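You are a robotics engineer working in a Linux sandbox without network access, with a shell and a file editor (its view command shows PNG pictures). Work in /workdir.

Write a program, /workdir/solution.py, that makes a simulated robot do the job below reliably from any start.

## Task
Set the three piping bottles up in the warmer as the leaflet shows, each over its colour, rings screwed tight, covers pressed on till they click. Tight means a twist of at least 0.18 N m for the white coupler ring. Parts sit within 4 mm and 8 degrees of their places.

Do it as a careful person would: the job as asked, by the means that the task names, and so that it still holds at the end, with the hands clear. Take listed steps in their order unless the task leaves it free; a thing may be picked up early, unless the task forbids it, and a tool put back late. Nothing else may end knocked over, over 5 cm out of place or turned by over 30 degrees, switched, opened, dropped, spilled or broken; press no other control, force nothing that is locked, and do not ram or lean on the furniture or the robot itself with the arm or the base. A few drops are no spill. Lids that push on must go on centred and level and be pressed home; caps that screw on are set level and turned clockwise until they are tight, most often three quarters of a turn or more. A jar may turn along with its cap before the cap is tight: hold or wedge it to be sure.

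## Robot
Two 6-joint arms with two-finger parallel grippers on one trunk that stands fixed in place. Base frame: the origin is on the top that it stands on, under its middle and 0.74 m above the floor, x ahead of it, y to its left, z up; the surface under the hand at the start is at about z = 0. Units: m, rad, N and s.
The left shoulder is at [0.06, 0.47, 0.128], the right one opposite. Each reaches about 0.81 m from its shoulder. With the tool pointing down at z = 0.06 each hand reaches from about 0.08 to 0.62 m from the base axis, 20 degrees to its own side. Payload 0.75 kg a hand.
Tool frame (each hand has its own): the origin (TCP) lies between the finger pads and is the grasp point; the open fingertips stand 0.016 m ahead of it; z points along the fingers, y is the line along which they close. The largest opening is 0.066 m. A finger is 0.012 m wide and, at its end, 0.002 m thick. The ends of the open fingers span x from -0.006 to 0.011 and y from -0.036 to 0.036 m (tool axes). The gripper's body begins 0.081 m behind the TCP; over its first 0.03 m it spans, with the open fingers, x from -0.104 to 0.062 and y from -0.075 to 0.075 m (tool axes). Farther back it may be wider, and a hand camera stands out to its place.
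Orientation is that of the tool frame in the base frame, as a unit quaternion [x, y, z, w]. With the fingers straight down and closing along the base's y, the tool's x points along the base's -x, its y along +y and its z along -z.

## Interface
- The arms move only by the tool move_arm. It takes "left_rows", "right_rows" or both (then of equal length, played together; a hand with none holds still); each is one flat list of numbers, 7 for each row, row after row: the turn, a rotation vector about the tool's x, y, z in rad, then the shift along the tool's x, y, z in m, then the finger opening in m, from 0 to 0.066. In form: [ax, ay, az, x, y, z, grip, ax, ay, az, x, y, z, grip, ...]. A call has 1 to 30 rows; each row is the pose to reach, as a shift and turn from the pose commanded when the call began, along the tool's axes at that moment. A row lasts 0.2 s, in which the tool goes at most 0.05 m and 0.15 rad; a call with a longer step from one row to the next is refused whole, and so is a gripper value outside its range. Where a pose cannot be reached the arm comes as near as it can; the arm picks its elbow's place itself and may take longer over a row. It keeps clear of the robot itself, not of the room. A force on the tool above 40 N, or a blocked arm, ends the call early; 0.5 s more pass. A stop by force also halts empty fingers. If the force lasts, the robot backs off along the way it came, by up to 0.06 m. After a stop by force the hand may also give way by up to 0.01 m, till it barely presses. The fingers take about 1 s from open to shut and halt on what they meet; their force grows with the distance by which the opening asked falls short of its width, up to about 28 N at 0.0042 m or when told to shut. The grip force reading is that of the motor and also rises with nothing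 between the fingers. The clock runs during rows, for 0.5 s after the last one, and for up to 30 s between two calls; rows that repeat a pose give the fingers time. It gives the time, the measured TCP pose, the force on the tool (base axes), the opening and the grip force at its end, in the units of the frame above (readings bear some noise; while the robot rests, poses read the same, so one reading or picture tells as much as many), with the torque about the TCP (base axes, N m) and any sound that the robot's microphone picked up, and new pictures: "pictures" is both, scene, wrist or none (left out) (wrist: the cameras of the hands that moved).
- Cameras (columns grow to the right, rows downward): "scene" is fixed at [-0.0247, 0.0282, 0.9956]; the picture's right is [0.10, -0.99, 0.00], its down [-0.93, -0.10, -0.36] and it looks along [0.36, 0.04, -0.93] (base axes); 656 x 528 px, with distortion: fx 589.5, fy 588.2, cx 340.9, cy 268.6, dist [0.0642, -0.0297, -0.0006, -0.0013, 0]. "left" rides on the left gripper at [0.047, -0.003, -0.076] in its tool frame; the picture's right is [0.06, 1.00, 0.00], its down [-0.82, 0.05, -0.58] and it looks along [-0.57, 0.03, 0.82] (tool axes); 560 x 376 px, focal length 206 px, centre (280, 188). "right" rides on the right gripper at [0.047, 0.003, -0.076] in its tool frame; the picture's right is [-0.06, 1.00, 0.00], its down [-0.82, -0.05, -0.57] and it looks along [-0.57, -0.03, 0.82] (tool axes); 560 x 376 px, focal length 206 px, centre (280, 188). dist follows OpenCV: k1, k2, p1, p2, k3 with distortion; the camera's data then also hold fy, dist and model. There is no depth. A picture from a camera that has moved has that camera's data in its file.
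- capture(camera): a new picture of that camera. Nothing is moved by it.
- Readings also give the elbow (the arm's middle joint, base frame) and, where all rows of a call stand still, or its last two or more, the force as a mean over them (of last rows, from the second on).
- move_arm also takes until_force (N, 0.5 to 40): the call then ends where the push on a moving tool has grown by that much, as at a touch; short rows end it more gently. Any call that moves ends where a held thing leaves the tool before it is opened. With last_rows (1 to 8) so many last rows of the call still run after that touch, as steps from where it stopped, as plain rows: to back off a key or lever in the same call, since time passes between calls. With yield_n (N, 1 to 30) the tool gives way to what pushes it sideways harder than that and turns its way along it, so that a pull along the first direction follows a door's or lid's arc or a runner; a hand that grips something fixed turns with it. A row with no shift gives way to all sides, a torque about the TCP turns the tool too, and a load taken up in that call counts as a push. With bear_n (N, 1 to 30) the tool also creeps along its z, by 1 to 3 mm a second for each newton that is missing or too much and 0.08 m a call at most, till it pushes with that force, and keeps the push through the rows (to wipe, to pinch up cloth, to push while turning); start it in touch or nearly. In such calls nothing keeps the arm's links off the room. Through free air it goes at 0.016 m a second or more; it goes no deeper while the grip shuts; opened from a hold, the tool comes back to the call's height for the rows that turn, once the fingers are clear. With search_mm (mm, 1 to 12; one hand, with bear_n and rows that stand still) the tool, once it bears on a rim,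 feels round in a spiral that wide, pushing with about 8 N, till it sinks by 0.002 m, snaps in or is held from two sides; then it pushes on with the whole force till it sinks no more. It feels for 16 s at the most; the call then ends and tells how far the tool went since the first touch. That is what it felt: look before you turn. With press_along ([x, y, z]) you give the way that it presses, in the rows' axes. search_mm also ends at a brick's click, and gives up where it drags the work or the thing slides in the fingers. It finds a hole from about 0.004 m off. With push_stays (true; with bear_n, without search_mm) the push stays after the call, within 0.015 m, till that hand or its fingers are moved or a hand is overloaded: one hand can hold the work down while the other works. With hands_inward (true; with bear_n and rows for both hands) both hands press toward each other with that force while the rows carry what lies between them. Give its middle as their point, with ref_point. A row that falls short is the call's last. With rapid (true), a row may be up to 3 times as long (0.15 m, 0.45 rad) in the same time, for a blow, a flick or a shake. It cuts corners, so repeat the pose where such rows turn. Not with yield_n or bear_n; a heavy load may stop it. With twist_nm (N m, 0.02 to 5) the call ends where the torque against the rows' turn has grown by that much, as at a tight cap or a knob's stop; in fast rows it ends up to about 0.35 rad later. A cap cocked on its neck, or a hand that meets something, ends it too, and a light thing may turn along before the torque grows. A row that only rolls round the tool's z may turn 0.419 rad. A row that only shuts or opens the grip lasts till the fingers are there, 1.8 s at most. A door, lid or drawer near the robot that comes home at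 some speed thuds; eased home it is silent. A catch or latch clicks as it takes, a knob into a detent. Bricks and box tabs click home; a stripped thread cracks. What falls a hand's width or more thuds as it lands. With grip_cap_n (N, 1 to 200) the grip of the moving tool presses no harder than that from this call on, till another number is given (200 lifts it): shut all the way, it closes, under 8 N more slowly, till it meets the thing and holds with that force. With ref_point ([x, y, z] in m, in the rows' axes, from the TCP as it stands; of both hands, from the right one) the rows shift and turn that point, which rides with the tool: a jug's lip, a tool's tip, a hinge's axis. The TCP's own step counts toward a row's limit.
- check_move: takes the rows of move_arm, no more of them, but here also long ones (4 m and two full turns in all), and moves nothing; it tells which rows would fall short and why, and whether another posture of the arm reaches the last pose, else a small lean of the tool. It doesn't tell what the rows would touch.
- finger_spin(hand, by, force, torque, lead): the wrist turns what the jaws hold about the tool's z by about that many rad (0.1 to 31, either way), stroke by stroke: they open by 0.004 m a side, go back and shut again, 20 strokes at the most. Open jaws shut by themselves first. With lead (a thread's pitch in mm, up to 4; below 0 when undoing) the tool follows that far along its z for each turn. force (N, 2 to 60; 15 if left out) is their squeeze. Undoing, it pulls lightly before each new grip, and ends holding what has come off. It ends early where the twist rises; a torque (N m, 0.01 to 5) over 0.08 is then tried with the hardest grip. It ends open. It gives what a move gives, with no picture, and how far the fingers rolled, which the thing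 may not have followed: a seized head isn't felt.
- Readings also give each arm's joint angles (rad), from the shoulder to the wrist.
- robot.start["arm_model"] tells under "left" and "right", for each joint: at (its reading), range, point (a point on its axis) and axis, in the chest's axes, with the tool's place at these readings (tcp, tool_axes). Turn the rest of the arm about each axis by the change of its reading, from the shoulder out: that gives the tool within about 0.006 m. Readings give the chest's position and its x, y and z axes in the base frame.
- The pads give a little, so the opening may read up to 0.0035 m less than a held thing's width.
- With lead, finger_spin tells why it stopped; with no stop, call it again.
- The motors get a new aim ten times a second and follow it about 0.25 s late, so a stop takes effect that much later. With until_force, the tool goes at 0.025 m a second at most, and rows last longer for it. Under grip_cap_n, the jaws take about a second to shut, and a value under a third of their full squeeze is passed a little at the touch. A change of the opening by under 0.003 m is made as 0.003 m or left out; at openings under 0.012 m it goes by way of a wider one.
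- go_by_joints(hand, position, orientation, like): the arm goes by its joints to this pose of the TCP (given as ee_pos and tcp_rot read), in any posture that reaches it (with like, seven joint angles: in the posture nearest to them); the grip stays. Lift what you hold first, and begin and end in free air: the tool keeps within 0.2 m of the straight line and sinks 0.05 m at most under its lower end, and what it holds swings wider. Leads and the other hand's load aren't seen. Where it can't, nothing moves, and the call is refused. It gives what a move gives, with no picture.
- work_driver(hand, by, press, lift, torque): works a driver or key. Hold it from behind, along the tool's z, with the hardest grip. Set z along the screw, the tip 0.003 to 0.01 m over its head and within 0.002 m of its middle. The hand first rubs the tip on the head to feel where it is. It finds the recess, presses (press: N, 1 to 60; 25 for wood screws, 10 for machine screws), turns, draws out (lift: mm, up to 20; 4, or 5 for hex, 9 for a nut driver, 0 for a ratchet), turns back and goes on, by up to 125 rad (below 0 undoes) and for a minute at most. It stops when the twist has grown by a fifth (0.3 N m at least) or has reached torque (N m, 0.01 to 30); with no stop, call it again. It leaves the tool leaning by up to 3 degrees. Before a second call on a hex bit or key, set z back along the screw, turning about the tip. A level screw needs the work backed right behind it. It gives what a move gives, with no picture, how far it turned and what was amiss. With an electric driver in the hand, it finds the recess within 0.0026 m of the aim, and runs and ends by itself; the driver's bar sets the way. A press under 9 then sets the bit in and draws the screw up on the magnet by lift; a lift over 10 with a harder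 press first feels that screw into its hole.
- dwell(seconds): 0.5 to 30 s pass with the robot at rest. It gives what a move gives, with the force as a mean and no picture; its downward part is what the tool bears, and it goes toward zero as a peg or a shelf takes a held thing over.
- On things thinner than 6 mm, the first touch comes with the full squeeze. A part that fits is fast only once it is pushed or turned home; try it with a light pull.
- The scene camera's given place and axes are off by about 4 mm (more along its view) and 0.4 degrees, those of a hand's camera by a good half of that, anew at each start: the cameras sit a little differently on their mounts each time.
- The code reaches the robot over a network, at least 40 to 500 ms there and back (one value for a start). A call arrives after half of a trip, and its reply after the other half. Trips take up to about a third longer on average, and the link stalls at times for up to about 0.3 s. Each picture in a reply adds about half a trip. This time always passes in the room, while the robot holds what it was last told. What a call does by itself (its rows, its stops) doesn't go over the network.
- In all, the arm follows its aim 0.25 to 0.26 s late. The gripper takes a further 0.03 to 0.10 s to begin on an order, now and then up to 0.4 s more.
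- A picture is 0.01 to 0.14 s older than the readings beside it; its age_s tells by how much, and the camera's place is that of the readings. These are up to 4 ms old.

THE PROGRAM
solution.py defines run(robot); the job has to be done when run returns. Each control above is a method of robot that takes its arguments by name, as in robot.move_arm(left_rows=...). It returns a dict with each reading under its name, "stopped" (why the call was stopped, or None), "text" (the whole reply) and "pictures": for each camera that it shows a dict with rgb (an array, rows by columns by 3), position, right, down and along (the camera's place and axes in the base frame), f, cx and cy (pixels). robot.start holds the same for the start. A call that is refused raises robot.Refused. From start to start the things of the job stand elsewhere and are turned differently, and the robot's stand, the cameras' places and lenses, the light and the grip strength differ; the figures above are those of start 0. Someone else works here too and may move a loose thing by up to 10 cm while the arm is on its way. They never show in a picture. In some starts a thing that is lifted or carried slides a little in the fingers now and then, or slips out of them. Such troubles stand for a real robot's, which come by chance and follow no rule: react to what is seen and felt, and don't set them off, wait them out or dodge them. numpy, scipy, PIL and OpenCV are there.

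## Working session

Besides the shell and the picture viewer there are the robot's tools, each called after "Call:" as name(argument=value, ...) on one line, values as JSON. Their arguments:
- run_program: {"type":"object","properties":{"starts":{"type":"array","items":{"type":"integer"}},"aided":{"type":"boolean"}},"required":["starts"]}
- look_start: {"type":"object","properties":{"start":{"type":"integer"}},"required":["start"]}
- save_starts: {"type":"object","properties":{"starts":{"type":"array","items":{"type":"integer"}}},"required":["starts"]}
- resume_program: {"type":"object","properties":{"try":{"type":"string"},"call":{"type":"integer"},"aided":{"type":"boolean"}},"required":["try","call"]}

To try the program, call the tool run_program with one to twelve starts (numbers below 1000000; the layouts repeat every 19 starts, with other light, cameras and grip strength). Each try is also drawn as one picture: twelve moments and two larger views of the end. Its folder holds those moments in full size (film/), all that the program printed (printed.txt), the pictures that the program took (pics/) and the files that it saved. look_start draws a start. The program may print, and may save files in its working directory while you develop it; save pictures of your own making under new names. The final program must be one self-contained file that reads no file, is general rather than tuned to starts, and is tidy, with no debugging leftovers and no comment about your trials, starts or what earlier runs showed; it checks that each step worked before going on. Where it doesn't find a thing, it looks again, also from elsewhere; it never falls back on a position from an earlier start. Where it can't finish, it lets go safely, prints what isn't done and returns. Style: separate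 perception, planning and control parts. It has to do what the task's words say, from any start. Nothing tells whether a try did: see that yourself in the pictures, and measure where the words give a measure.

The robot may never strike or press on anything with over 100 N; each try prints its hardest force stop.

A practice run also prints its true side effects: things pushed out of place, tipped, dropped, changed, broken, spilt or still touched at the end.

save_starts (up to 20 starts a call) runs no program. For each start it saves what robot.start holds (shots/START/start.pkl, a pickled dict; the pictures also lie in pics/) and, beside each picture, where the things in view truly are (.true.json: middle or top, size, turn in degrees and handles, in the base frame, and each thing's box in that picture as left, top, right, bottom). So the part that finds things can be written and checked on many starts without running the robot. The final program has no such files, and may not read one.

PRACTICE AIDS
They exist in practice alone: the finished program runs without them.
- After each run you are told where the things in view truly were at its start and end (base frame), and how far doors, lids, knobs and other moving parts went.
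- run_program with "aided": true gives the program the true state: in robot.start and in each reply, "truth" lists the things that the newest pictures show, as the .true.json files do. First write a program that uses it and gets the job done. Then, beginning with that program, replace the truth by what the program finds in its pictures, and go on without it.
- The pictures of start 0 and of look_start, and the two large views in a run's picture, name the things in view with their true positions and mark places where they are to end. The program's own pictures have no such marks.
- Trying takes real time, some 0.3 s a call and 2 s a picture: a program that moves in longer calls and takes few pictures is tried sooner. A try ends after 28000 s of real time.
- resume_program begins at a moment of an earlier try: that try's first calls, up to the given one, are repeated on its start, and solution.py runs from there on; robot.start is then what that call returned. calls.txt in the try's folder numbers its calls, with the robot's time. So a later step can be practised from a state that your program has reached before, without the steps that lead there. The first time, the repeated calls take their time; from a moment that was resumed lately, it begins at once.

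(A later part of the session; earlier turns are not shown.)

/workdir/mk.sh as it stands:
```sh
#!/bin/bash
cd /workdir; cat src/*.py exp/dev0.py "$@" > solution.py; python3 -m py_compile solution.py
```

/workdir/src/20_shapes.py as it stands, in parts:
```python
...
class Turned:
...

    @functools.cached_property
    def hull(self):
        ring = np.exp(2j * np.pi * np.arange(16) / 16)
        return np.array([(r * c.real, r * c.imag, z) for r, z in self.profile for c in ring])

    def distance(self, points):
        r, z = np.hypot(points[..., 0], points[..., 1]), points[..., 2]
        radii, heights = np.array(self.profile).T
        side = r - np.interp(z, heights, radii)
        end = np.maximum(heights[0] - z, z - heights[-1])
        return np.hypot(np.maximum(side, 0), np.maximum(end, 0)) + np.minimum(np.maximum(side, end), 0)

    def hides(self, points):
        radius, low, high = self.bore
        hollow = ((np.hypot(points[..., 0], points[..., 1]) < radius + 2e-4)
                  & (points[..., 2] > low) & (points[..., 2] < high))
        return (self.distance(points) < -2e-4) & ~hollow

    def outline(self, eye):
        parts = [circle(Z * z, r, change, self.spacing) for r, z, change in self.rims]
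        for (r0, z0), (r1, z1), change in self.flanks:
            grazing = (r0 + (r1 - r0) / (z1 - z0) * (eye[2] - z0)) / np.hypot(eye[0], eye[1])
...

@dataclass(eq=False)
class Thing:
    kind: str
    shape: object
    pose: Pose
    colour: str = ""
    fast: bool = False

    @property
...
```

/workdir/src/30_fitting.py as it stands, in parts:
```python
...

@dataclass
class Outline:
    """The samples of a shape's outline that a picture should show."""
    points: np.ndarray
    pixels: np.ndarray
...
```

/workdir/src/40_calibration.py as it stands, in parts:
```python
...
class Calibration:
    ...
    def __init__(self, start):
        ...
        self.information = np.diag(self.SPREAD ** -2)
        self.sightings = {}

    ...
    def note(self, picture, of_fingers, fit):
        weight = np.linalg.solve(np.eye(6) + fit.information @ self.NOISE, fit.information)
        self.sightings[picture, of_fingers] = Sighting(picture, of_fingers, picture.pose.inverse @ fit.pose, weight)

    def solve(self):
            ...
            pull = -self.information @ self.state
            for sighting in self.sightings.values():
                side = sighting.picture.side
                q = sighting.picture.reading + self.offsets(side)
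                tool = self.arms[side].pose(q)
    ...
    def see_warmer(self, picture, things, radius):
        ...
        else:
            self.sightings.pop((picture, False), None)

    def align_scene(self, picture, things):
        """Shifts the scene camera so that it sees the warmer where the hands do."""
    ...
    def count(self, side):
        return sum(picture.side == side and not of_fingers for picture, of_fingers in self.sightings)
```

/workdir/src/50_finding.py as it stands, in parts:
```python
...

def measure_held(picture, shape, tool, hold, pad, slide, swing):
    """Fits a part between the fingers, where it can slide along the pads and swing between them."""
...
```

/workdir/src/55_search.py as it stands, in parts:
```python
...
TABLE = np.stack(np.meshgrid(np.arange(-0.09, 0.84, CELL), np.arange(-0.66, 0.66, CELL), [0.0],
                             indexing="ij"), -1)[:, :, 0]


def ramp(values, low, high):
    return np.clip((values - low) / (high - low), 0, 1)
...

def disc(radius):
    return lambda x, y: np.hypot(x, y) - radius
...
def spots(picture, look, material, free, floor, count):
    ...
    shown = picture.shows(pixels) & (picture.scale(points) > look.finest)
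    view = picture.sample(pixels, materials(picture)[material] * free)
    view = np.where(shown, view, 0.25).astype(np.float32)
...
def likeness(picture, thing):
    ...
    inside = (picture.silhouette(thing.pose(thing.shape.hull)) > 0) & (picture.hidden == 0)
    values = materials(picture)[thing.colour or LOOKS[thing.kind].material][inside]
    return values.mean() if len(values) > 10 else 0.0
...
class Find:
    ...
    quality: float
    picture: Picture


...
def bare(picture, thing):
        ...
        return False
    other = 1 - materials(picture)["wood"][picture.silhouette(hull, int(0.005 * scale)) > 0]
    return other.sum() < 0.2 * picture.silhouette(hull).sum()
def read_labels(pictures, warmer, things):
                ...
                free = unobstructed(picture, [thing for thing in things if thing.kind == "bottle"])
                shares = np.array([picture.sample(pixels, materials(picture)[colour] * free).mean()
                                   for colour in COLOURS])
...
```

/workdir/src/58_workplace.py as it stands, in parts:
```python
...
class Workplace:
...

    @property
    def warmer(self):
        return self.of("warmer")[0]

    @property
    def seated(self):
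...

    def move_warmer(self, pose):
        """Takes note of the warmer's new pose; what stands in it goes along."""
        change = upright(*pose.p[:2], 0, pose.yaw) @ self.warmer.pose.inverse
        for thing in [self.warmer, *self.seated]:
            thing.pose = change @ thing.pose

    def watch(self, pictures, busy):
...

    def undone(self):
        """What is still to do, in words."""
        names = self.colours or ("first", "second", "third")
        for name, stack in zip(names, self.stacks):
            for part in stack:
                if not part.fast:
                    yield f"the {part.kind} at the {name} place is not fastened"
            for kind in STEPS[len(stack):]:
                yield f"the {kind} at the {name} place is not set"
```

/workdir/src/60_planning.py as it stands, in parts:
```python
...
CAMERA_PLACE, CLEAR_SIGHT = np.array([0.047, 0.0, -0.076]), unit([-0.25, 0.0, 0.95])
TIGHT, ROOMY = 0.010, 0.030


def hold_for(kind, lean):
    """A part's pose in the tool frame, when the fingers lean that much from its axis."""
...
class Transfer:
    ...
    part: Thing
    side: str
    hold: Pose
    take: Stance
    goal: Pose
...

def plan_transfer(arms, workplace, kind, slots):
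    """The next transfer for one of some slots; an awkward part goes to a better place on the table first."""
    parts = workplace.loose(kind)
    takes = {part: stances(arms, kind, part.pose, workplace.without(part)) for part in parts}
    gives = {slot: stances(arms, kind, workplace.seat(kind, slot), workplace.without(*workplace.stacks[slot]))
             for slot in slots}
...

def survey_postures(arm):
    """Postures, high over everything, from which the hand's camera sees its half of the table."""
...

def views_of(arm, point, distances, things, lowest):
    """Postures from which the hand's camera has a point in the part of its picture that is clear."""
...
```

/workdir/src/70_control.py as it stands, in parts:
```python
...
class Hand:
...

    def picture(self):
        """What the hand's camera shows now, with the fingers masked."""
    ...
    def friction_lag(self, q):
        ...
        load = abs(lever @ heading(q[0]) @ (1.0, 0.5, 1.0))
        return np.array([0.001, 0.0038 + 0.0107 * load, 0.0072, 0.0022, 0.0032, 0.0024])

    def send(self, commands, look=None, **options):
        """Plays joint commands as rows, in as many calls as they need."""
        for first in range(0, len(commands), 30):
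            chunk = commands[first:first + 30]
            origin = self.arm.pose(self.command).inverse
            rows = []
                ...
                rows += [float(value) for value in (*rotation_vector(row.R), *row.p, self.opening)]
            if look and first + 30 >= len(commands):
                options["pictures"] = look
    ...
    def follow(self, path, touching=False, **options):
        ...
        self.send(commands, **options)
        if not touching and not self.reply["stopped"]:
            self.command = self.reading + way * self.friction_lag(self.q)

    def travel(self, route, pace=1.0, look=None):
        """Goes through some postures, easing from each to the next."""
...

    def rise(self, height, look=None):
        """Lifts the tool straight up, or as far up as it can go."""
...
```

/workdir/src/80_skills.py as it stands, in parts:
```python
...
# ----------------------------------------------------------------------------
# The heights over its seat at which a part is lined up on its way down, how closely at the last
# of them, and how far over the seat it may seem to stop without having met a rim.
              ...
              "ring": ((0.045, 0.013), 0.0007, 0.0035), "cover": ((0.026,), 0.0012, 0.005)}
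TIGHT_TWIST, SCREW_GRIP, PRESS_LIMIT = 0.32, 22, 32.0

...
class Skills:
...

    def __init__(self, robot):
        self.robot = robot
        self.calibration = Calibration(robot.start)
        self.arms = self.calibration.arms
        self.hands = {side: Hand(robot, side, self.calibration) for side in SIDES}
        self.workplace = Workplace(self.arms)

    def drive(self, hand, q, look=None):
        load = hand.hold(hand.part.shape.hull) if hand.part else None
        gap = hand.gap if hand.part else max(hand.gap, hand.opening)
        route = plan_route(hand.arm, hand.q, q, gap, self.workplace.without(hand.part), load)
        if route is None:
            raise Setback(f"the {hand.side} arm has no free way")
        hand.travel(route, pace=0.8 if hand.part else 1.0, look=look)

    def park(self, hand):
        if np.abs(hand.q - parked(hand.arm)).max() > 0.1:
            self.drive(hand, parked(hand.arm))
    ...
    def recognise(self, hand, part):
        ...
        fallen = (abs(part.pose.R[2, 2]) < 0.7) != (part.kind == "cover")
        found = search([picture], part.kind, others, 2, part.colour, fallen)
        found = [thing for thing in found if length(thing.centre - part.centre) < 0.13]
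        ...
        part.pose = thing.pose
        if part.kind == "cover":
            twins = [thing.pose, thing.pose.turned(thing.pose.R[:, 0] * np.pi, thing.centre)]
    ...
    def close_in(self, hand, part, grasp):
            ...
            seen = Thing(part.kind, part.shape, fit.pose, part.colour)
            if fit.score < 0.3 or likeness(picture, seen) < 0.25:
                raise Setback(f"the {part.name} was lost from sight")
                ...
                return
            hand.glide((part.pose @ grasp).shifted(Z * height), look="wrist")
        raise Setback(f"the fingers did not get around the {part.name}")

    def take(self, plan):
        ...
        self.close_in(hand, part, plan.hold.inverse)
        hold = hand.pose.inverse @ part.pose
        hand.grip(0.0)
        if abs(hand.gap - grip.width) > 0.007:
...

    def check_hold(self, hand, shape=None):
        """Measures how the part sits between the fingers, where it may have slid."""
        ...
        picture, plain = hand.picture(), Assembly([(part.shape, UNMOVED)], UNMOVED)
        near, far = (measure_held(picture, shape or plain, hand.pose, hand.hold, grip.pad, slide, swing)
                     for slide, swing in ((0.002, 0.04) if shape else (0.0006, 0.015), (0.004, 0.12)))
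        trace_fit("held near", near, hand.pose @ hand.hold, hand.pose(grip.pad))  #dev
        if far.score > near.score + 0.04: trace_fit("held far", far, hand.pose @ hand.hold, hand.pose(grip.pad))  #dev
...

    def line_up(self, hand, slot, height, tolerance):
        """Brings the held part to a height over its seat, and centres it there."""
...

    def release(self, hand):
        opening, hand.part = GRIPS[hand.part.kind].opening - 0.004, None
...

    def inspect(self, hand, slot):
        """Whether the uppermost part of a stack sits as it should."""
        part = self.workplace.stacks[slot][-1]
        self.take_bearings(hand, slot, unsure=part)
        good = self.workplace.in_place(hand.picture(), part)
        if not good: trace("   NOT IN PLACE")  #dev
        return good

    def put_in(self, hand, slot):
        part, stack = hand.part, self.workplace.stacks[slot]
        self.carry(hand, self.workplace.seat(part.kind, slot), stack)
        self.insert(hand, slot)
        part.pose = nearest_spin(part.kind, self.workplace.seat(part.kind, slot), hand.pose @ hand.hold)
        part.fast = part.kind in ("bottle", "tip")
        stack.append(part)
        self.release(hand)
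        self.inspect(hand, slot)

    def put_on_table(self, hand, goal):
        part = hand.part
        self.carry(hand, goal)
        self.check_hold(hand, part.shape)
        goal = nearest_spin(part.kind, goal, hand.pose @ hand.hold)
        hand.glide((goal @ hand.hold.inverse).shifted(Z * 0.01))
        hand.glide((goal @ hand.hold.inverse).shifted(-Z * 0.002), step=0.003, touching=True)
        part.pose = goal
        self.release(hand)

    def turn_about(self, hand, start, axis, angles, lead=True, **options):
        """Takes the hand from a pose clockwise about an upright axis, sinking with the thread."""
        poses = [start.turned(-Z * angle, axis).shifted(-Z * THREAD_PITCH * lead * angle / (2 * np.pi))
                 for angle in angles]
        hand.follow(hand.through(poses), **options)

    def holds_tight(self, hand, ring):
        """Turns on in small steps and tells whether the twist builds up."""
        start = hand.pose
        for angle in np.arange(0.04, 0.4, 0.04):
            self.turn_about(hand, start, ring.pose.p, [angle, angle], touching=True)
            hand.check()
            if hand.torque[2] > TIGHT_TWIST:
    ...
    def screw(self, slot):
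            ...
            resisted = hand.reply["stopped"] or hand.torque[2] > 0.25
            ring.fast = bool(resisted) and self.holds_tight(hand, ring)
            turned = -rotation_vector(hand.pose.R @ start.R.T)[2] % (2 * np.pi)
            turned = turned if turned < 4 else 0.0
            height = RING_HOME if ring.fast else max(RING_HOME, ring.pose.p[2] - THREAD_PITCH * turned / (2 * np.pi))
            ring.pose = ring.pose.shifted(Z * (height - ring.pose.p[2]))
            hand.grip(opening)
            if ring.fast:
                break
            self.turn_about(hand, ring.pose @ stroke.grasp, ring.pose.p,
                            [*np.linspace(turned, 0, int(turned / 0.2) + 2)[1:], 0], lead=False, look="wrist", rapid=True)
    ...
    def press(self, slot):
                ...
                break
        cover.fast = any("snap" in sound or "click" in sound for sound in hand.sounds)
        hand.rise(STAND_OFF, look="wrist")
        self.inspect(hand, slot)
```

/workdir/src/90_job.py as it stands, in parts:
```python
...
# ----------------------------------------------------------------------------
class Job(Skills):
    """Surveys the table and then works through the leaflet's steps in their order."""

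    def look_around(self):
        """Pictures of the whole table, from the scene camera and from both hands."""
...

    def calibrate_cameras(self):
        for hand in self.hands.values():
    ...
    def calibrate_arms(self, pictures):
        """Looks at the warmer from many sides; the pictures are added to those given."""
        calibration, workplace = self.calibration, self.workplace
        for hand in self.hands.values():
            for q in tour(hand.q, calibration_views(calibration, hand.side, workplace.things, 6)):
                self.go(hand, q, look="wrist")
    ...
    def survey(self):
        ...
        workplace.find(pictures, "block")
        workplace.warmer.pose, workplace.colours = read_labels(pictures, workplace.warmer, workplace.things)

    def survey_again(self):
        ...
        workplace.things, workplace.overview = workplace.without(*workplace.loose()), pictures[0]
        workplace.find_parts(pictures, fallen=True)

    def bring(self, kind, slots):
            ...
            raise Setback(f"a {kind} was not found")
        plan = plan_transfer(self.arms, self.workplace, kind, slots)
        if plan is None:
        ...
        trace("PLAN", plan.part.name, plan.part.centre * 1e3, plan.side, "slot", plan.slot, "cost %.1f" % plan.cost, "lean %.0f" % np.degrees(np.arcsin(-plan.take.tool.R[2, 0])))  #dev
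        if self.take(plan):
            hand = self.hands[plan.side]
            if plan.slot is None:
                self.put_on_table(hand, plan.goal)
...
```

```bash
cd /workdir
cat > ed.py <<'EOF'
def sub(f,a,b,n=1):
    f='/workdir/src/'+f; s=open(f).read(); assert s.count(a)>=1,(f,a); open(f,'w').write(s.replace(a,b) if n==0 else s.replace(a,b,n))
def between(f,a,b,new):
    f='/workdir/src/'+f; s=open(f).read(); i=s.index(a); j=s.index(b,i) if b else len(s); open(f,'w').write(s[:i]+new+s[j:])
EOF
python3 - <<'EOF'
from ed import *
# materials as bands
between('55_search.py','def ramp(','def disc(','''# A material is a band in each of the three tones, counted from the wood's: out, in, in, out.
WHATEVER, PLAIN = (-9, -8, 8, 9), (-0.25, -0.15, 0.09, 0.19)
GREY, WOODEN = (0.10, 0.28, 8, 9), (-0.35, -0.23, 0.13, 0.25)
MATERIALS = {"wood": ((-0.6, -0.4, 8, 9), WOODEN, PLAIN),
             "hole": ((-9, -8, -0.35, -0.12), WOODEN, PLAIN),
             "white": ((0.0, 0.3, 8, 9), GREY, PLAIN),
             "paper": ((-0.25, 0.0, 8, 9), GREY, PLAIN),
             "steel": ((-0.7, -0.35, 8, 9), GREY, PLAIN),
             "black": ((-9, -8, -0.36, -0.12), GREY, PLAIN),
             "orange": (WHATEVER, (-9, -8, -0.5, -0.28), WHATEVER),
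             "green": (WHATEVER, WHATEVER, (0.12, 0.24, 8, 9)),
             "purple": (WHATEVER, WHATEVER, (-9, -8, -0.29, -0.17))}


def made_of(picture, material):
    """How much each pixel looks like a material, from 0 to 1."""
    return np.prod([np.interp(tone, band, (0, 1, 1, 0))
                    for tone, band in zip(picture.against_wood, MATERIALS[material])], axis=0, dtype=np.float32)


''')
sub('55_search.py','indexing="ij"), -1)[:, :, 0]\n\n\n# A mat','indexing="ij"), -1)[:, :, 0]\n# A mat')
sub('55_search.py','materials(picture)[material]','made_of(picture, material)')
sub('55_search.py','materials(picture)[thing.colour or LOOKS[thing.kind].material]','made_of(picture, thing.colour or LOOKS[thing.kind].material)')
sub('55_search.py','materials(picture)["wood"]','made_of(picture, "wood")')
sub('55_search.py','materials(picture)[colour]','made_of(picture, colour)')
sub('30_fitting.py','''

@dataclass
class Outline:''','''
    @functools.cached_property
    def against_wood(self):
        """The picture's three tones less those of the wooden top around each pixel."""
        shade = tones(self.smooth).astype(np.float32)
        small = cv2.resize(shade, None, fx=0.25, fy=0.25, interpolation=cv2.INTER_AREA)
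        pixels = np.indices(small.shape[:2])[::-1].transpose(1, 2, 0) * 4 + 1.5
        ground, shown = self.at_height(pixels, 0), self.shows(pixels, 0)
        top = shown & (np.abs(ground[..., 0] - 0.32) < 0.3) & (np.abs(ground[..., 1]) < 0.55)
        samples = small[top if top.sum() > 50 else shown]
        wood = np.median(samples[samples[:, 1] <= np.median(samples[:, 1])], axis=0)
        for spread, tolerance in ((20, 0.22), (6, 0.15)):
            alike = np.exp(-0.5 * (((small - wood)[..., 1:] / (tolerance, 0.06)) ** 2).sum(-1)) * shown
            wood = ((cv2.GaussianBlur(small * alike[..., None], (0, 0), spread) + 0.02 * wood)
                    / (cv2.GaussianBlur(alike, (0, 0), spread)[..., None] + 0.02))
        shade -= cv2.resize(wood.astype(np.float32), shade.shape[1::-1])
        return shade.transpose(2, 0, 1).astype(np.float16)


@dataclass
class Outline:''')
# sightings without pictures
f='40_calibration.py'
sub(f,'    picture: Picture\n    of_fingers','    side: str\n    reading: np.ndarray\n    of_fingers')
sub(f,'self.sightings = {}','self.sightings = []')
sub(f,'self.sightings[picture, of_fingers] = Sighting(picture, of_fingers, picture.pose.inverse @ fit.pose, weight)','''seen = picture.pose.inverse @ fit.pose
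        self.sightings.append(Sighting(picture.side, picture.reading, of_fingers, seen, weight))''')
sub(f,'''self.sightings.values():
                side = sighting.picture.side
                q = sighting.picture.reading + self.offsets(side)''','''self.sightings:
                side = sighting.side
                q = sighting.reading + self.offsets(side)''')
sub(f,'''        else:
            self.sightings.pop((picture, False), None)
''','')
sub(f,'sum(picture.side == side and not of_fingers for picture, of_fingers in self.sightings)','sum(sighting.side == side and not sighting.of_fingers for sighting in self.sightings)')
# held fit with several swings
between('50_finding.py','def measure_held',None,'''def measure_held(picture, shape, tool, hold, pad, slide, swing, swings=(0.0,)):
    """Fits a part between the fingers, where it can slide along the pads and swing between them."""
    guess, pivot = tool @ hold, tool(pad)
    fits = [fit_shape(picture, shape, guess, (slide, 0.0004, slide, 0.01, swing, 0.01), reach=3 + slide * 2500,
                      pivot=pivot, axes=tool.R, start=guess.turned(tool.R[:, 1] * angle, pivot)) for angle in swings]
    return max(fits, key=lambda fit: fit.score)
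''')
f='70_control.py'
sub(f,'np.array([0.001, 0.0038','np.array([0.0016, 0.0038')
sub(f,'''        for first in range(0, len(commands), 30):
            chunk = commands[first:first + 30]
''','''        longest, steps = 2.7 if options.get("rapid") else 0.9, []
        for start, end in zip([self.command, *commands], commands):
            shift, turn = self.arm.pose(start).gap_to(self.arm.pose(end))
            steps += list(np.linspace(start, end, 2 + int(max(shift / 0.05, turn / 0.15) / longest))[1:])
        for first in range(0, len(steps), 30):
            chunk = steps[first:first + 30]
''')
sub(f,'first + 30 >= len(commands)','first + 30 >= len(steps)')
sub(f,'''        if not touching and not self.reply["stopped"]:
            self.command = self.reading + way * self.friction_lag(self.q)
''','''        if not touching and not self.reply["stopped"]:
            trust = 1.0 if options.get("rapid") else 0.6
            self.command = self.command + trust * (self.reading + way * self.friction_lag(self.q) - self.command)
''')
sub(f,'''    def rise(self''','''    def descend(self, pose, step=0.006, **options):
        """Comes over a pose at once and then straight down to it, by `step` a row."""
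        height = (self.pose.p - pose.p)[2]
        heights = np.linspace(height, 0, 3 + int(abs(height) / step))[1:]
        self.follow(self.through([pose.shifted(Z * rest) for rest in (*heights, 0)]), **options)
        self.check()

    def rise(self''')
f='80_skills.py'
between(f,'# The heights over its seat','TIGHT_TWIST','''# The heights over its seat at which a part is lined up while it is clear, those by which it then
# goes in, and how far over one of these it may seem to stop without having met a rim.
APPROACHES = {"bottle": ((0.047, 0.038), (0.024, -0.0015), 0.005),
              "tip": ((0.032, 0.019, 0.011), (-0.0015,), 0.003),
              "ring": ((0.045, 0.024, 0.013), (-0.0015,), 0.0035),
              "cover": ((0.036, 0.026), (0.011, -0.002), 0.0055)}
''')
between(f,'    def line_up','    def release','''    def lower(self, hand, slot, height, **options):
        """Brings the held part to a height over its seat; tells how far it is from there, and how turned."""
        def goal():
            seat = self.workplace.seat(hand.part.kind, slot)
            return nearest_spin(hand.part.kind, seat, hand.pose @ hand.hold).shifted(Z * height)

        hand.descend(goal() @ hand.hold.inverse, look="wrist", **options)
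        self.take_bearings(hand, slot)
        self.check_hold(hand)
        held = hand.pose @ hand.hold
        trace("   at", height, (held.p - goal().p) * 1e3, np.degrees(rotation_vector(held.R @ goal().R.T)))  #dev
        return held.p - goal().p, held.gap_to(goal())[1]

    def insert(self, hand, slot):
        """Lowers the held part onto its seat; where it meets a rim it is lifted and lined up anew."""
        clear, inside, leeway = APPROACHES[hand.part.kind]
        self.take_bearings(hand, slot, 0.012)
        self.check_hold(hand)
        for height in clear[:-2]:
            self.lower(hand, slot, height)
        for _ in range(5):
            self.lower(hand, slot, clear[-2])
            for _ in range(3):
                miss, turn = self.lower(hand, slot, clear[-1])
                if length(miss[:2]) < 0.002 and turn < 0.025:
                    break
            if all(self.lower(hand, slot, height, step=0.004, touching=True)[0][2] + min(height, 0) < leeway
                   for height in inside):
                return
            trace("   MET A RIM")  #dev
            hand.rise(0.012)
        raise Setback(f"the {hand.part.name} does not go into its place")

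''')
sub(f,'if fit.score < 0.3 or likeness(picture, seen) < 0.25:','if fit.score < (0.3 if likeness(picture, seen) > 0.25 else 0.6):')
sub(f,'''            hand.glide((part.pose @ grasp).shifted(Z * height), look="wrist")
        raise''','''            hand.descend((part.pose @ grasp).shifted(Z * height), step=0.012, look="wrist")
        raise''')
between(f,'        found = search([picture], part.kind, others, 2','        if part.kind == "cover":','''        place = part.centre * (1, 1, 0)
        thing, score = examine(picture, part.kind, part.colour, place, part.pose.yaw, others, fallen)
        if score < (0.5 if likeness(picture, thing) > 0.4 else 0.7):
            trace("   searching; score was", round(score, 2))  #dev
            found = search([picture], part.kind, others, 2, part.colour, fallen)
            thing = min(found, key=lambda thing: length(thing.centre - part.centre), default=None)
        if thing is None or length(thing.centre - part.centre) > 0.13:
            self.workplace.things.remove(part)
            self.workplace.find([self.scene_picture(hand.reply)], part.kind, part.colour)
            trace("   NOT RECOGNISED")  #dev
            return False
        trace_fit("recognised " + part.name, Fit(thing.pose, score, 0), part.pose, part.centre)  #dev
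        part.pose = thing.pose
''')
between(f,'        near, far = (measure_held','        trace_fit("held near"','''        slack = (0.002, 0.04) if shape else (0.0006, 0.015)
        near = measure_held(picture, shape or plain, hand.pose, hand.hold, grip.pad, *slack)
        far = measure_held(picture, shape or plain, hand.pose, hand.hold, grip.pad, 0.003, 0.2, (-0.2, 0.0, 0.2))
''')
EOF
./mk.sh; cat > t_1.py <<'EOF'
from dev import *
L,A=load('019_start61')
ims=[]
for n in (74,75,76,77,78,79,80):
    e=L[n]; P,T=pic_of(e,A); hold=Pose(*L[74]['job']['hands']['left'][3]); plain=Assembly([(TIP,UNMOVED)],UNMOVED)
    out=[]
    for a in (-.4,-.2,0,.2,.4):
        f=measure_held(P,plain,T,hold,GRIPS['tip'].pad,.003,.2,(a,)); h=T.inverse@f.pose
        out.append('%.2f %s %.0f'%(f.score,(((h@hold.inverse)(GRIPS['tip'].pad)-GRIPS['tip'].pad)*1e3).round(1),np.degrees(rotation_vector(h.R@hold.R.T))[1]))
    print(n,e['tag'][:14],[t['tilt'] for t in e['rep']['truth'] if length(np.array(t['centre'])-T.p)<.03],*out,sep=' | ')
    f=measure_held(P,plain,T,hold,GRIPS['tip'].pad,.003,.2,(-.2,0,.2))
    ims.append(draw(P,[(TIP,f.pose)],scale=3,crop=(P.project(f.pose(Z*.02)),55)))
mont(ims,'viz/m.png',4)
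EOF
python3 t_1.py
```

```text
74 | glide<line_up< | [1] | 0.51 [-1.1  0.   0.3] -16 | 0.64 [ 1.2 -0.3 -1.1] -6 | 0.86 [ 0.1  0.  -0.2] -0 | 0.87 [ 0.1  0.  -0.2] -0 | 0.87 [ 0.1  0.  -0.2] -0
75 | glide<insert<p | [13] | 0.43 [-1.3  0.1  2.5] -21 | 0.52 [ 2.  0. -3.] -7 | 0.74 [ 0.4 -0.3 -1.4] 2 | 0.90 [-0.7  0.2 -1.1] 13 | 0.90 [-0.7  0.2 -1.2] 13
76 | glide<rise<ins | [13] | 0.45 [-1.1  0.   1.6] -20 | 0.54 [ 2.5 -0.  -4.2] -8 | 0.73 [ 0.6 -0.3 -2.1] 2 | 0.91 [-0.7  0.1 -1.4] 12 | 0.91 [-0.7  0.1 -1.4] 12
77 | glide<line_up< | [15] | 0.41 [-1.5  0.2  2.8] -20 | 0.49 [ 1.7  0.  -2.3] -6 | 0.78 [ 2.2 -0.  -6.9] 0 | 0.87 [-0.7  0.  -1.5] 12 | 0.88 [-0.6  0.  -1.8] 12
78 | glide<line_up< | [13] | 0.51 [-2.   0.3  4. ] -19 | 0.56 [ 0.7  0.1 -0.8] -3 | 0.72 [ 1.3 -0.3 -3.8] -1 | 0.86 [-0.8  0.1 -0.7] 12 | 0.84 [-0.9  0.1 -0.6] 12
79 | glide<insert<p | [0] | 0.57 [-2.   0.3  2.4] -20 | 0.65 [ 1.1 -0.3 -2.1] -7 | 0.87 [-0.1  0.1 -1.2] -0 | 0.87 [-0.1  0.1 -1.2] -0 | 0.87 [-0.1  0.1 -1.2] -0Traceback (most recent call last):
  File "/workdir/t_1.py", line 5, in <module>
    e=L[n]; P,T=pic_of(e,A); hold=Pose(*L[74]['job']['hands']['left'][3]); plain=Assembly([(TIP,UNMOVED)],UNMOVED)
                ~~~~~~^^^^^
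  File "/workdir/dev.py", line 33, in pic_of
    s=e['side']; T=A[s].pose(e['q']); P=Picture(unpack(e['rep']['pictures'])[s],s,e['raw'],e['rep'][s+'_finger_gap']); P.pose=T@Pose(*e['mount'])
                                                ~~~~~~~~~~~~~~~~~~~~~~~~~~~~^^^
KeyError: 'left'
```

View /workdir/viz/m.png

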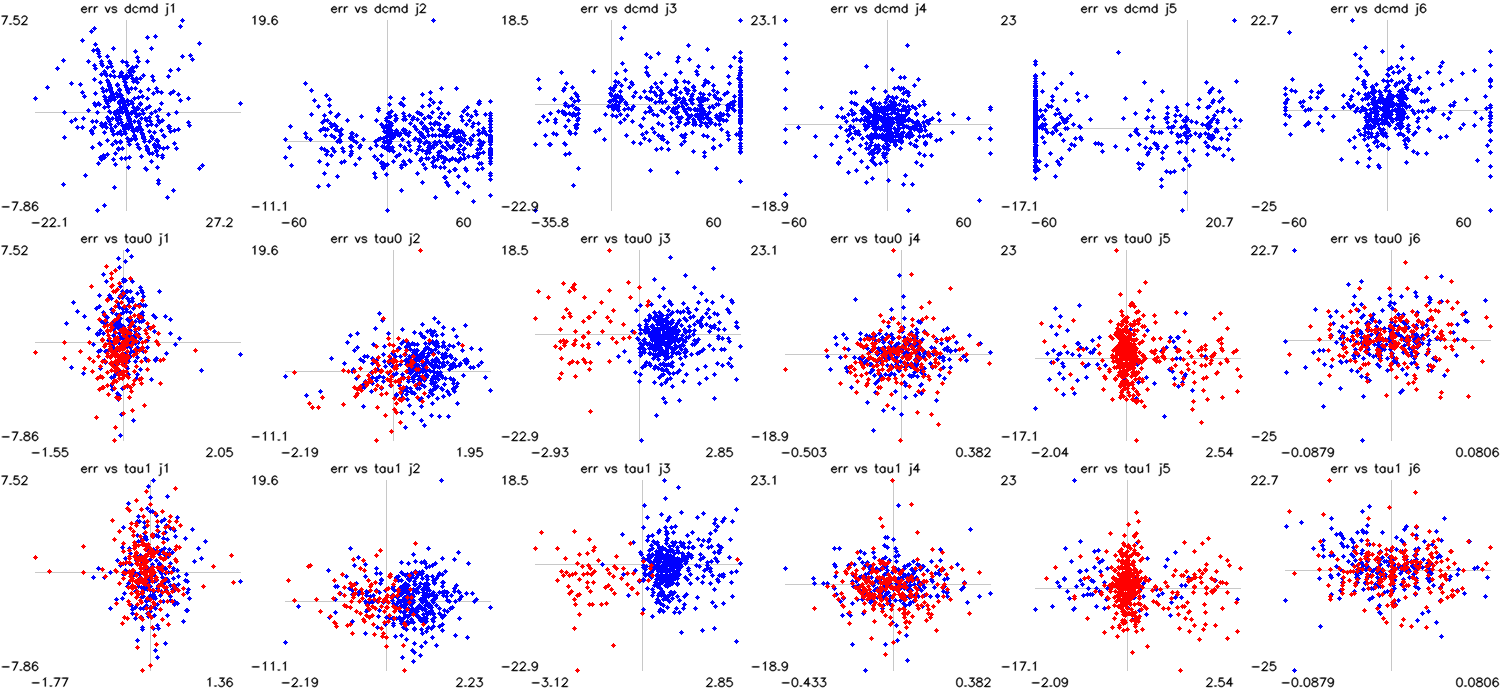

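```bash
cd /workdir && python3 - <<'EOF'
from ed import *
sub('20_shapes.py','''@dataclass(eq=False)
class Thing:
    kind: str
    shape: object
    pose: Pose
    colour: str = ""
    fast: bool = False
''','''LOOSE, DOUBTFUL, SET, FAST = "loose", "not seated", "not fastened", "fast"


@dataclass(eq=False)
class Thing:
    kind: str
    shape: object
    pose: Pose
    colour: str = ""
    state: str = LOOSE
''')
f='58_workplace.py'
sub(f,'''                if not part.fast:
                    yield f"the {part.kind} at the {name} place is not fastened"''','''                if part.state != FAST:
                    yield f"the {part.kind} at the {name} place is {part.state}"''')
sub(f,'''    def move_warmer(self, pose):
        """Takes note of the warmer's new pose; what stands in it goes along."""
        change = upright(*pose.p[:2], 0, pose.yaw) @ self.warmer.pose.inverse
        for thing in [self.warmer, *self.seated]:
            thing.pose = change @ thing.pose
''','''    def follow_warmer(self, pictures):
        """Takes note if the warmer has been moved; what stands in it goes along."""
        was = self.warmer.pose
        for found in search(pictures, "warmer", self.of("post", "foot", "leaflet"), tolerance=0.05):
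            now = upright(*found.pose.p[:2], 0, was.yaw + wrap(found.pose.yaw - was.yaw, np.pi))
            shift, turn = was.gap_to(now)
            trace("   warmer off by", shift * 1e3, turn)  #dev
            if shift < 0.15 and (shift > 0.012 or turn > 0.07):
                for thing in [self.warmer, *self.seated]:
                    thing.pose = now @ was.inverse @ thing.pose
''')
f='60_planning.py'
sub(f,'''def plan_transfer(arms, workplace, kind, slots):
    """The next transfer for one of some slots; an awkward part goes to a better place on the table first."""
    parts = workplace.loose(kind)
    takes = {part: stances(arms, kind, part.pose, workplace.without(part)) for part in parts}
''','''def plan_transfer(arms, workplace, kind, slots, failed=()):
    """The next transfer for one of some slots, unlike those that `failed`.

    A part that lies awkwardly goes to a better place on the table first.
    """
    parts = workplace.loose(kind)
    takes = {part: stances(arms, kind, part.pose, workplace.without(part)) for part in parts}
    for part, plan in itertools.product(parts, failed):
        for stance in takes[part].values():
            shift, turn = stance.tool.gap_to(plan.take.tool)
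            stance.cost += 0.7 * (shift < 0.03 and turn < 0.3)
''')
between(f,'def survey_postures','def views_of','''def survey_postures(arm, number):
    """Postures, high over everything, from which the hand's camera sees its half of the table.

    Each `number` gives other ones.
    """
    side, (ahead, aside, turn) = np.sign(arm.shoulder[1]), SURVEY_CHANGES[number % len(SURVEY_CHANGES)]
    postures = [arm.solve(Pose(tool_axes(-(inward + turn) * side, pitch),
                               np.array([x + ahead, (y + aside) * side, 0.29])))
                for x, y, inward, pitch in SURVEY_PLACES]
    return [q for q in postures if q is not None]


''')
sub(f,'TIGHT, ROOMY = 0.010, 0.030\n','''TIGHT, ROOMY = 0.010, 0.030
SURVEY_PLACES = ((0.26, 0.18, 0.0, -0.4), (0.38, 0.30, 1.0, -0.3), (0.34, 0.26, 1.57, -0.45))
SURVEY_CHANGES = ((0.0, 0.0, 0.0), (-0.04, -0.06, -0.5), (0.02, 0.1, 0.5), (-0.02, 0.04, -1.0))
''')
f='80_skills.py'
sub(f,'''            if all(self.lower(hand, slot, height, step=0.004, touching=True)[0][2] + min(height, 0) < leeway
                   for height in inside):
                return
''','''            for height in inside:
                miss, turn = self.lower(hand, slot, height, step=0.004, touching=True)
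                if miss[2] + min(height, 0) > leeway or turn > 0.11:
                    break
            else:
                return
''')
between(f,'    def inspect','    def put_on_table','''    def inspect(self, hand, slot):
        """Whether the uppermost part of a stack sits as it should."""
        part = self.workplace.stacks[slot][-1]
        self.take_bearings(hand, slot, unsure=part)
        good = self.workplace.in_place(hand.picture(), part)
        if not good: trace("   NOT IN PLACE")  #dev
        return good

    def put_in(self, hand, slot):
        part, stack = hand.part, self.workplace.stacks[slot]
        self.carry(hand, self.workplace.seat(part.kind, slot), stack)
        hand.sounds.clear()
        self.insert(hand, slot)
        part.pose = nearest_spin(part.kind, self.workplace.seat(part.kind, slot), hand.pose @ hand.hold)
        part.state = FAST if part.kind == "cover" and hand.clicked else DOUBTFUL
        stack.append(part)
        self.release(hand)
        if part.state == DOUBTFUL and self.inspect(hand, slot):
            part.state = SET if part.kind in ("ring", "cover") else FAST

    def set_again(self, slot):
        """Looks at a part in doubt once more, and takes it off and sets it anew if it does not sit."""
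        stack = self.workplace.stacks[slot]
        part, grip = stack[-1], GRIPS[stack[-1].kind]
        options = stances(self.arms, part.kind, part.pose, self.workplace.without(*stack))
        if not options:
            raise Setback(f"no hand can reach the {part.name}")
        (side, _), stance = min(options.items(), key=lambda option: option[1].cost)
        hand = self.hands[side]
        hand.opening = grip.opening
        self.approach(hand, stance.above)
        self.take_bearings(hand, slot, 0.012, unsure=part)
        hand.descend(stance.tool.shifted(Z * 0.03), look="wrist")
        if self.inspect(hand, slot):
            part.state = SET if part.kind in ("ring", "cover") else FAST
            return hand.rise(0.03)
        hand.descend(stance.tool)
        hold = hand.pose.inverse @ stack.pop().pose
        part.state = LOOSE
        self.pick_up(hand, part, hold)
        self.put_in(hand, slot)

''')
between(f,'        hold = hand.pose.inverse @ part.pose\n        hand.grip(0.0)','    def check_hold','''        self.pick_up(hand, part, hand.pose.inverse @ part.pose)
        self.check_hold(hand, part.shape)
        trace("   hold vs plan", (hand.hold(Z * grip.height) - grip.pad) * 1e3, np.degrees(rotation_vector(hand.hold.R @ plan.hold.R.T)))  #dev
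        return True

    def pick_up(self, hand, part, hold):
        """Shuts the fingers on a part and lifts it."""
        grip = GRIPS[part.kind]
        hand.grip(0.0)
        if abs(hand.gap - grip.width) > 0.007:
            self.workplace.things.remove(part)
            raise Setback(f"the fingers did not take the {part.name}")
        hand.part, hand.hold = part, hold.shifted(-Y * hold(Z * grip.height)[1])
        hand.rise(STAND_OFF, look="wrist")

''')
sub(f,'''            ring.fast = bool(resisted) and self.holds_tight(hand, ring)
''','''            tight = bool(resisted) and self.holds_tight(hand, ring)
''')
sub(f,'RING_HOME if ring.fast else','RING_HOME if tight else')
sub(f,'''            if ring.fast:
                break
''','''            if tight:
                ring.state = FAST
                break
''')
sub(f,'''        cover.fast = any("snap" in sound or "click" in sound for sound in hand.sounds)
        hand.rise(STAND_OFF, look="wrist")
        self.inspect(hand, slot)
''','''        if hand.clicked:
            cover.state = FAST
        hand.rise(STAND_OFF, look="wrist")
        if not self.inspect(hand, slot) and cover.state != FAST:
            cover.state = DOUBTFUL
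''')
sub('70_control.py','''    def picture(self):''','''    @property
    def clicked(self):
        return any("snap" in sound or "click" in sound for sound in self.sounds)

    def picture(self):''')
f='90_job.py'
between(f,'    def look_around','    def calibrate_cameras','''    def __init__(self, robot):
        super().__init__(robot)
        self.looks = itertools.count()
        self.failed = []

    def look_around(self):
        """Pictures of the whole table, from the scene camera and, from new places, from both hands."""
        pictures, number = [], next(self.looks)
        for hand in self.hands.values():
            hand.opening = OPEN
            for q in survey_postures(hand.arm, number):
                self.go(hand, q, look="wrist")
                pictures.append(hand.picture())
        self.park(hand)
        return [self.scene_picture()] + pictures

''')
sub(f,'''        calibration, workplace = self.calibration, self.workplace
        self.calibrate_cameras()
''','''        self.workplace = workplace = Workplace(self.arms)
        calibration = self.calibration
        calibration.sightings.clear()
        self.calibrate_cameras()
''')
sub(f,'''        workplace.warmer.pose, workplace.colours = read_labels(pictures, workplace.warmer, workplace.things)
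''','''        labels = read_labels(pictures, workplace.warmer, workplace.things)
        if labels is None:
            raise Setback("the warmer's colours could not be read")
        workplace.warmer.pose, workplace.colours = labels
''')
sub(f,'''        workplace.find_parts(pictures, fallen=True)
''','''        workplace.follow_warmer(pictures)
        workplace.find_parts(pictures, fallen=True)
''')
sub(f,'plan_transfer(self.arms, self.workplace, kind, slots)','plan_transfer(self.arms, self.workplace, kind, slots, self.failed)')
between(f,'        if self.take(plan):',None,'''        hand = self.hands[plan.side]
        self.failed.append(plan)
        if not self.take(plan):
            return
        if plan.slot is None:
            self.put_on_table(hand, plan.goal)
        else:
            self.put_in(hand, plan.slot)
        self.failed.clear()

    def advance(self):
        """Does the next thing that is open."""
        if self.workplace.colours is None:
            return self.survey()
        stacks = self.workplace.stacks
        for slot, stack in enumerate(stacks):
            if stack and stack[-1].state == DOUBTFUL:
                return self.set_again(slot)
            if stack and stack[-1].state == SET:
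                return self.screw(slot) if stack[-1].kind == "ring" else self.press(slot)
        level = min(len(stack) for stack in stacks)
        self.bring(STEPS[level], [slot for slot, stack in enumerate(stacks) if len(stack) == level])

    def free_hands(self):
        """Gets the hands clear and empty after a setback."""
        for hand in self.hands.values():
            if hand.part:
                hand.grip(0.0)
                if hand.gap < GRIPS[hand.part.kind].width - 0.007:
                    self.workplace.things.remove(hand.part)
                    hand.part = None
            if not hand.part and hand.gap < 0.05:
                hand.grip(min(OPEN, hand.gap + 0.016))
            if hand.pose.p[2] < 0.2:
                hand.rise(STAND_OFF)
            if hand.part:
                goal = plan_set_down(hand.arm, hand.part, hand.hold, self.workplace.things)
                if goal is None:
                    raise Setback(f"there is no place to leave the {hand.part.name}")
                self.put_on_table(hand, goal)

    def work(self):
        """Advances till all is done, or till many attempts in a row have brought nothing."""
        least, stalled, troubled = np.inf, 0, False
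        while stalled < PATIENCE and self.workplace.undone():
            if max(h.reply["clock"] for h in self.hands.values()) > 1350: break  #dev
            try:
                if troubled:
                    self.free_hands()
                troubled = False
                self.advance()
            except (Setback, self.robot.Refused) as setback:
                print(f"Setback: {setback}"[:200])
                trace("SETBACK", setback)  #dev
                troubled = True
            left = len(self.workplace.undone())
            least, stalled = min(least, left), 0 if left < least else stalled + 1
        return troubled

    def finish(self, troubled):
        """Leaves the hands empty and out of the way, and tells how things stand."""
        for _ in range(3):
            try:
                if troubled:
                    self.free_hands()
                for hand in self.hands.values():
                    self.park(hand)
                break
            except (Setback, self.robot.Refused):
                troubled = True
        undone = self.workplace.undone()
        print("Not done: " + "; ".join(undone) if undone else "All three bottles are set up.")


def run(robot):
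    job = Job(robot)
    begin(job)  #dev
    job.finish(job.work())
    trace("END", len(job.workplace.undone()), "cpu", time.process_time(), "rss", __import__("resource").getrusage(0).ru_maxrss // 1024)  #dev
''')
sub(f,'''class Job(Skills):''','''PATIENCE = 10


class Job(Skills):''')
between('58_workplace.py','    def undone',None,'''    def undone(self):
        """What is still to do, in words."""
        names, items = self.colours or ("first", "second", "third"), []
        for name, stack in zip(names, self.stacks):
            items += [f"the {part.kind} at the {name} place is {part.state}" for part in stack if part.state != FAST]
            items += [f"the {kind} at the {name} place is not set" for kind in STEPS[len(stack):]]
        return items
''')
s=open('exp/dev0.py').read().replace('t.fast','t.state'); open('exp/dev0.py','w').write(s)
EOF
./mk.sh; python3 - <<'EOF'
from dev import *
st,A,T=world(3)
for k in range(4): print([len(survey_postures(a,k)) for a in A.values()])
EOF
python3 -m pyflakes solution.py 2>&1 | head
```

```text
[3, 3]
[2, 2]
[3, 3]
[2, 2]
python3.13: No module named pyflakes
```

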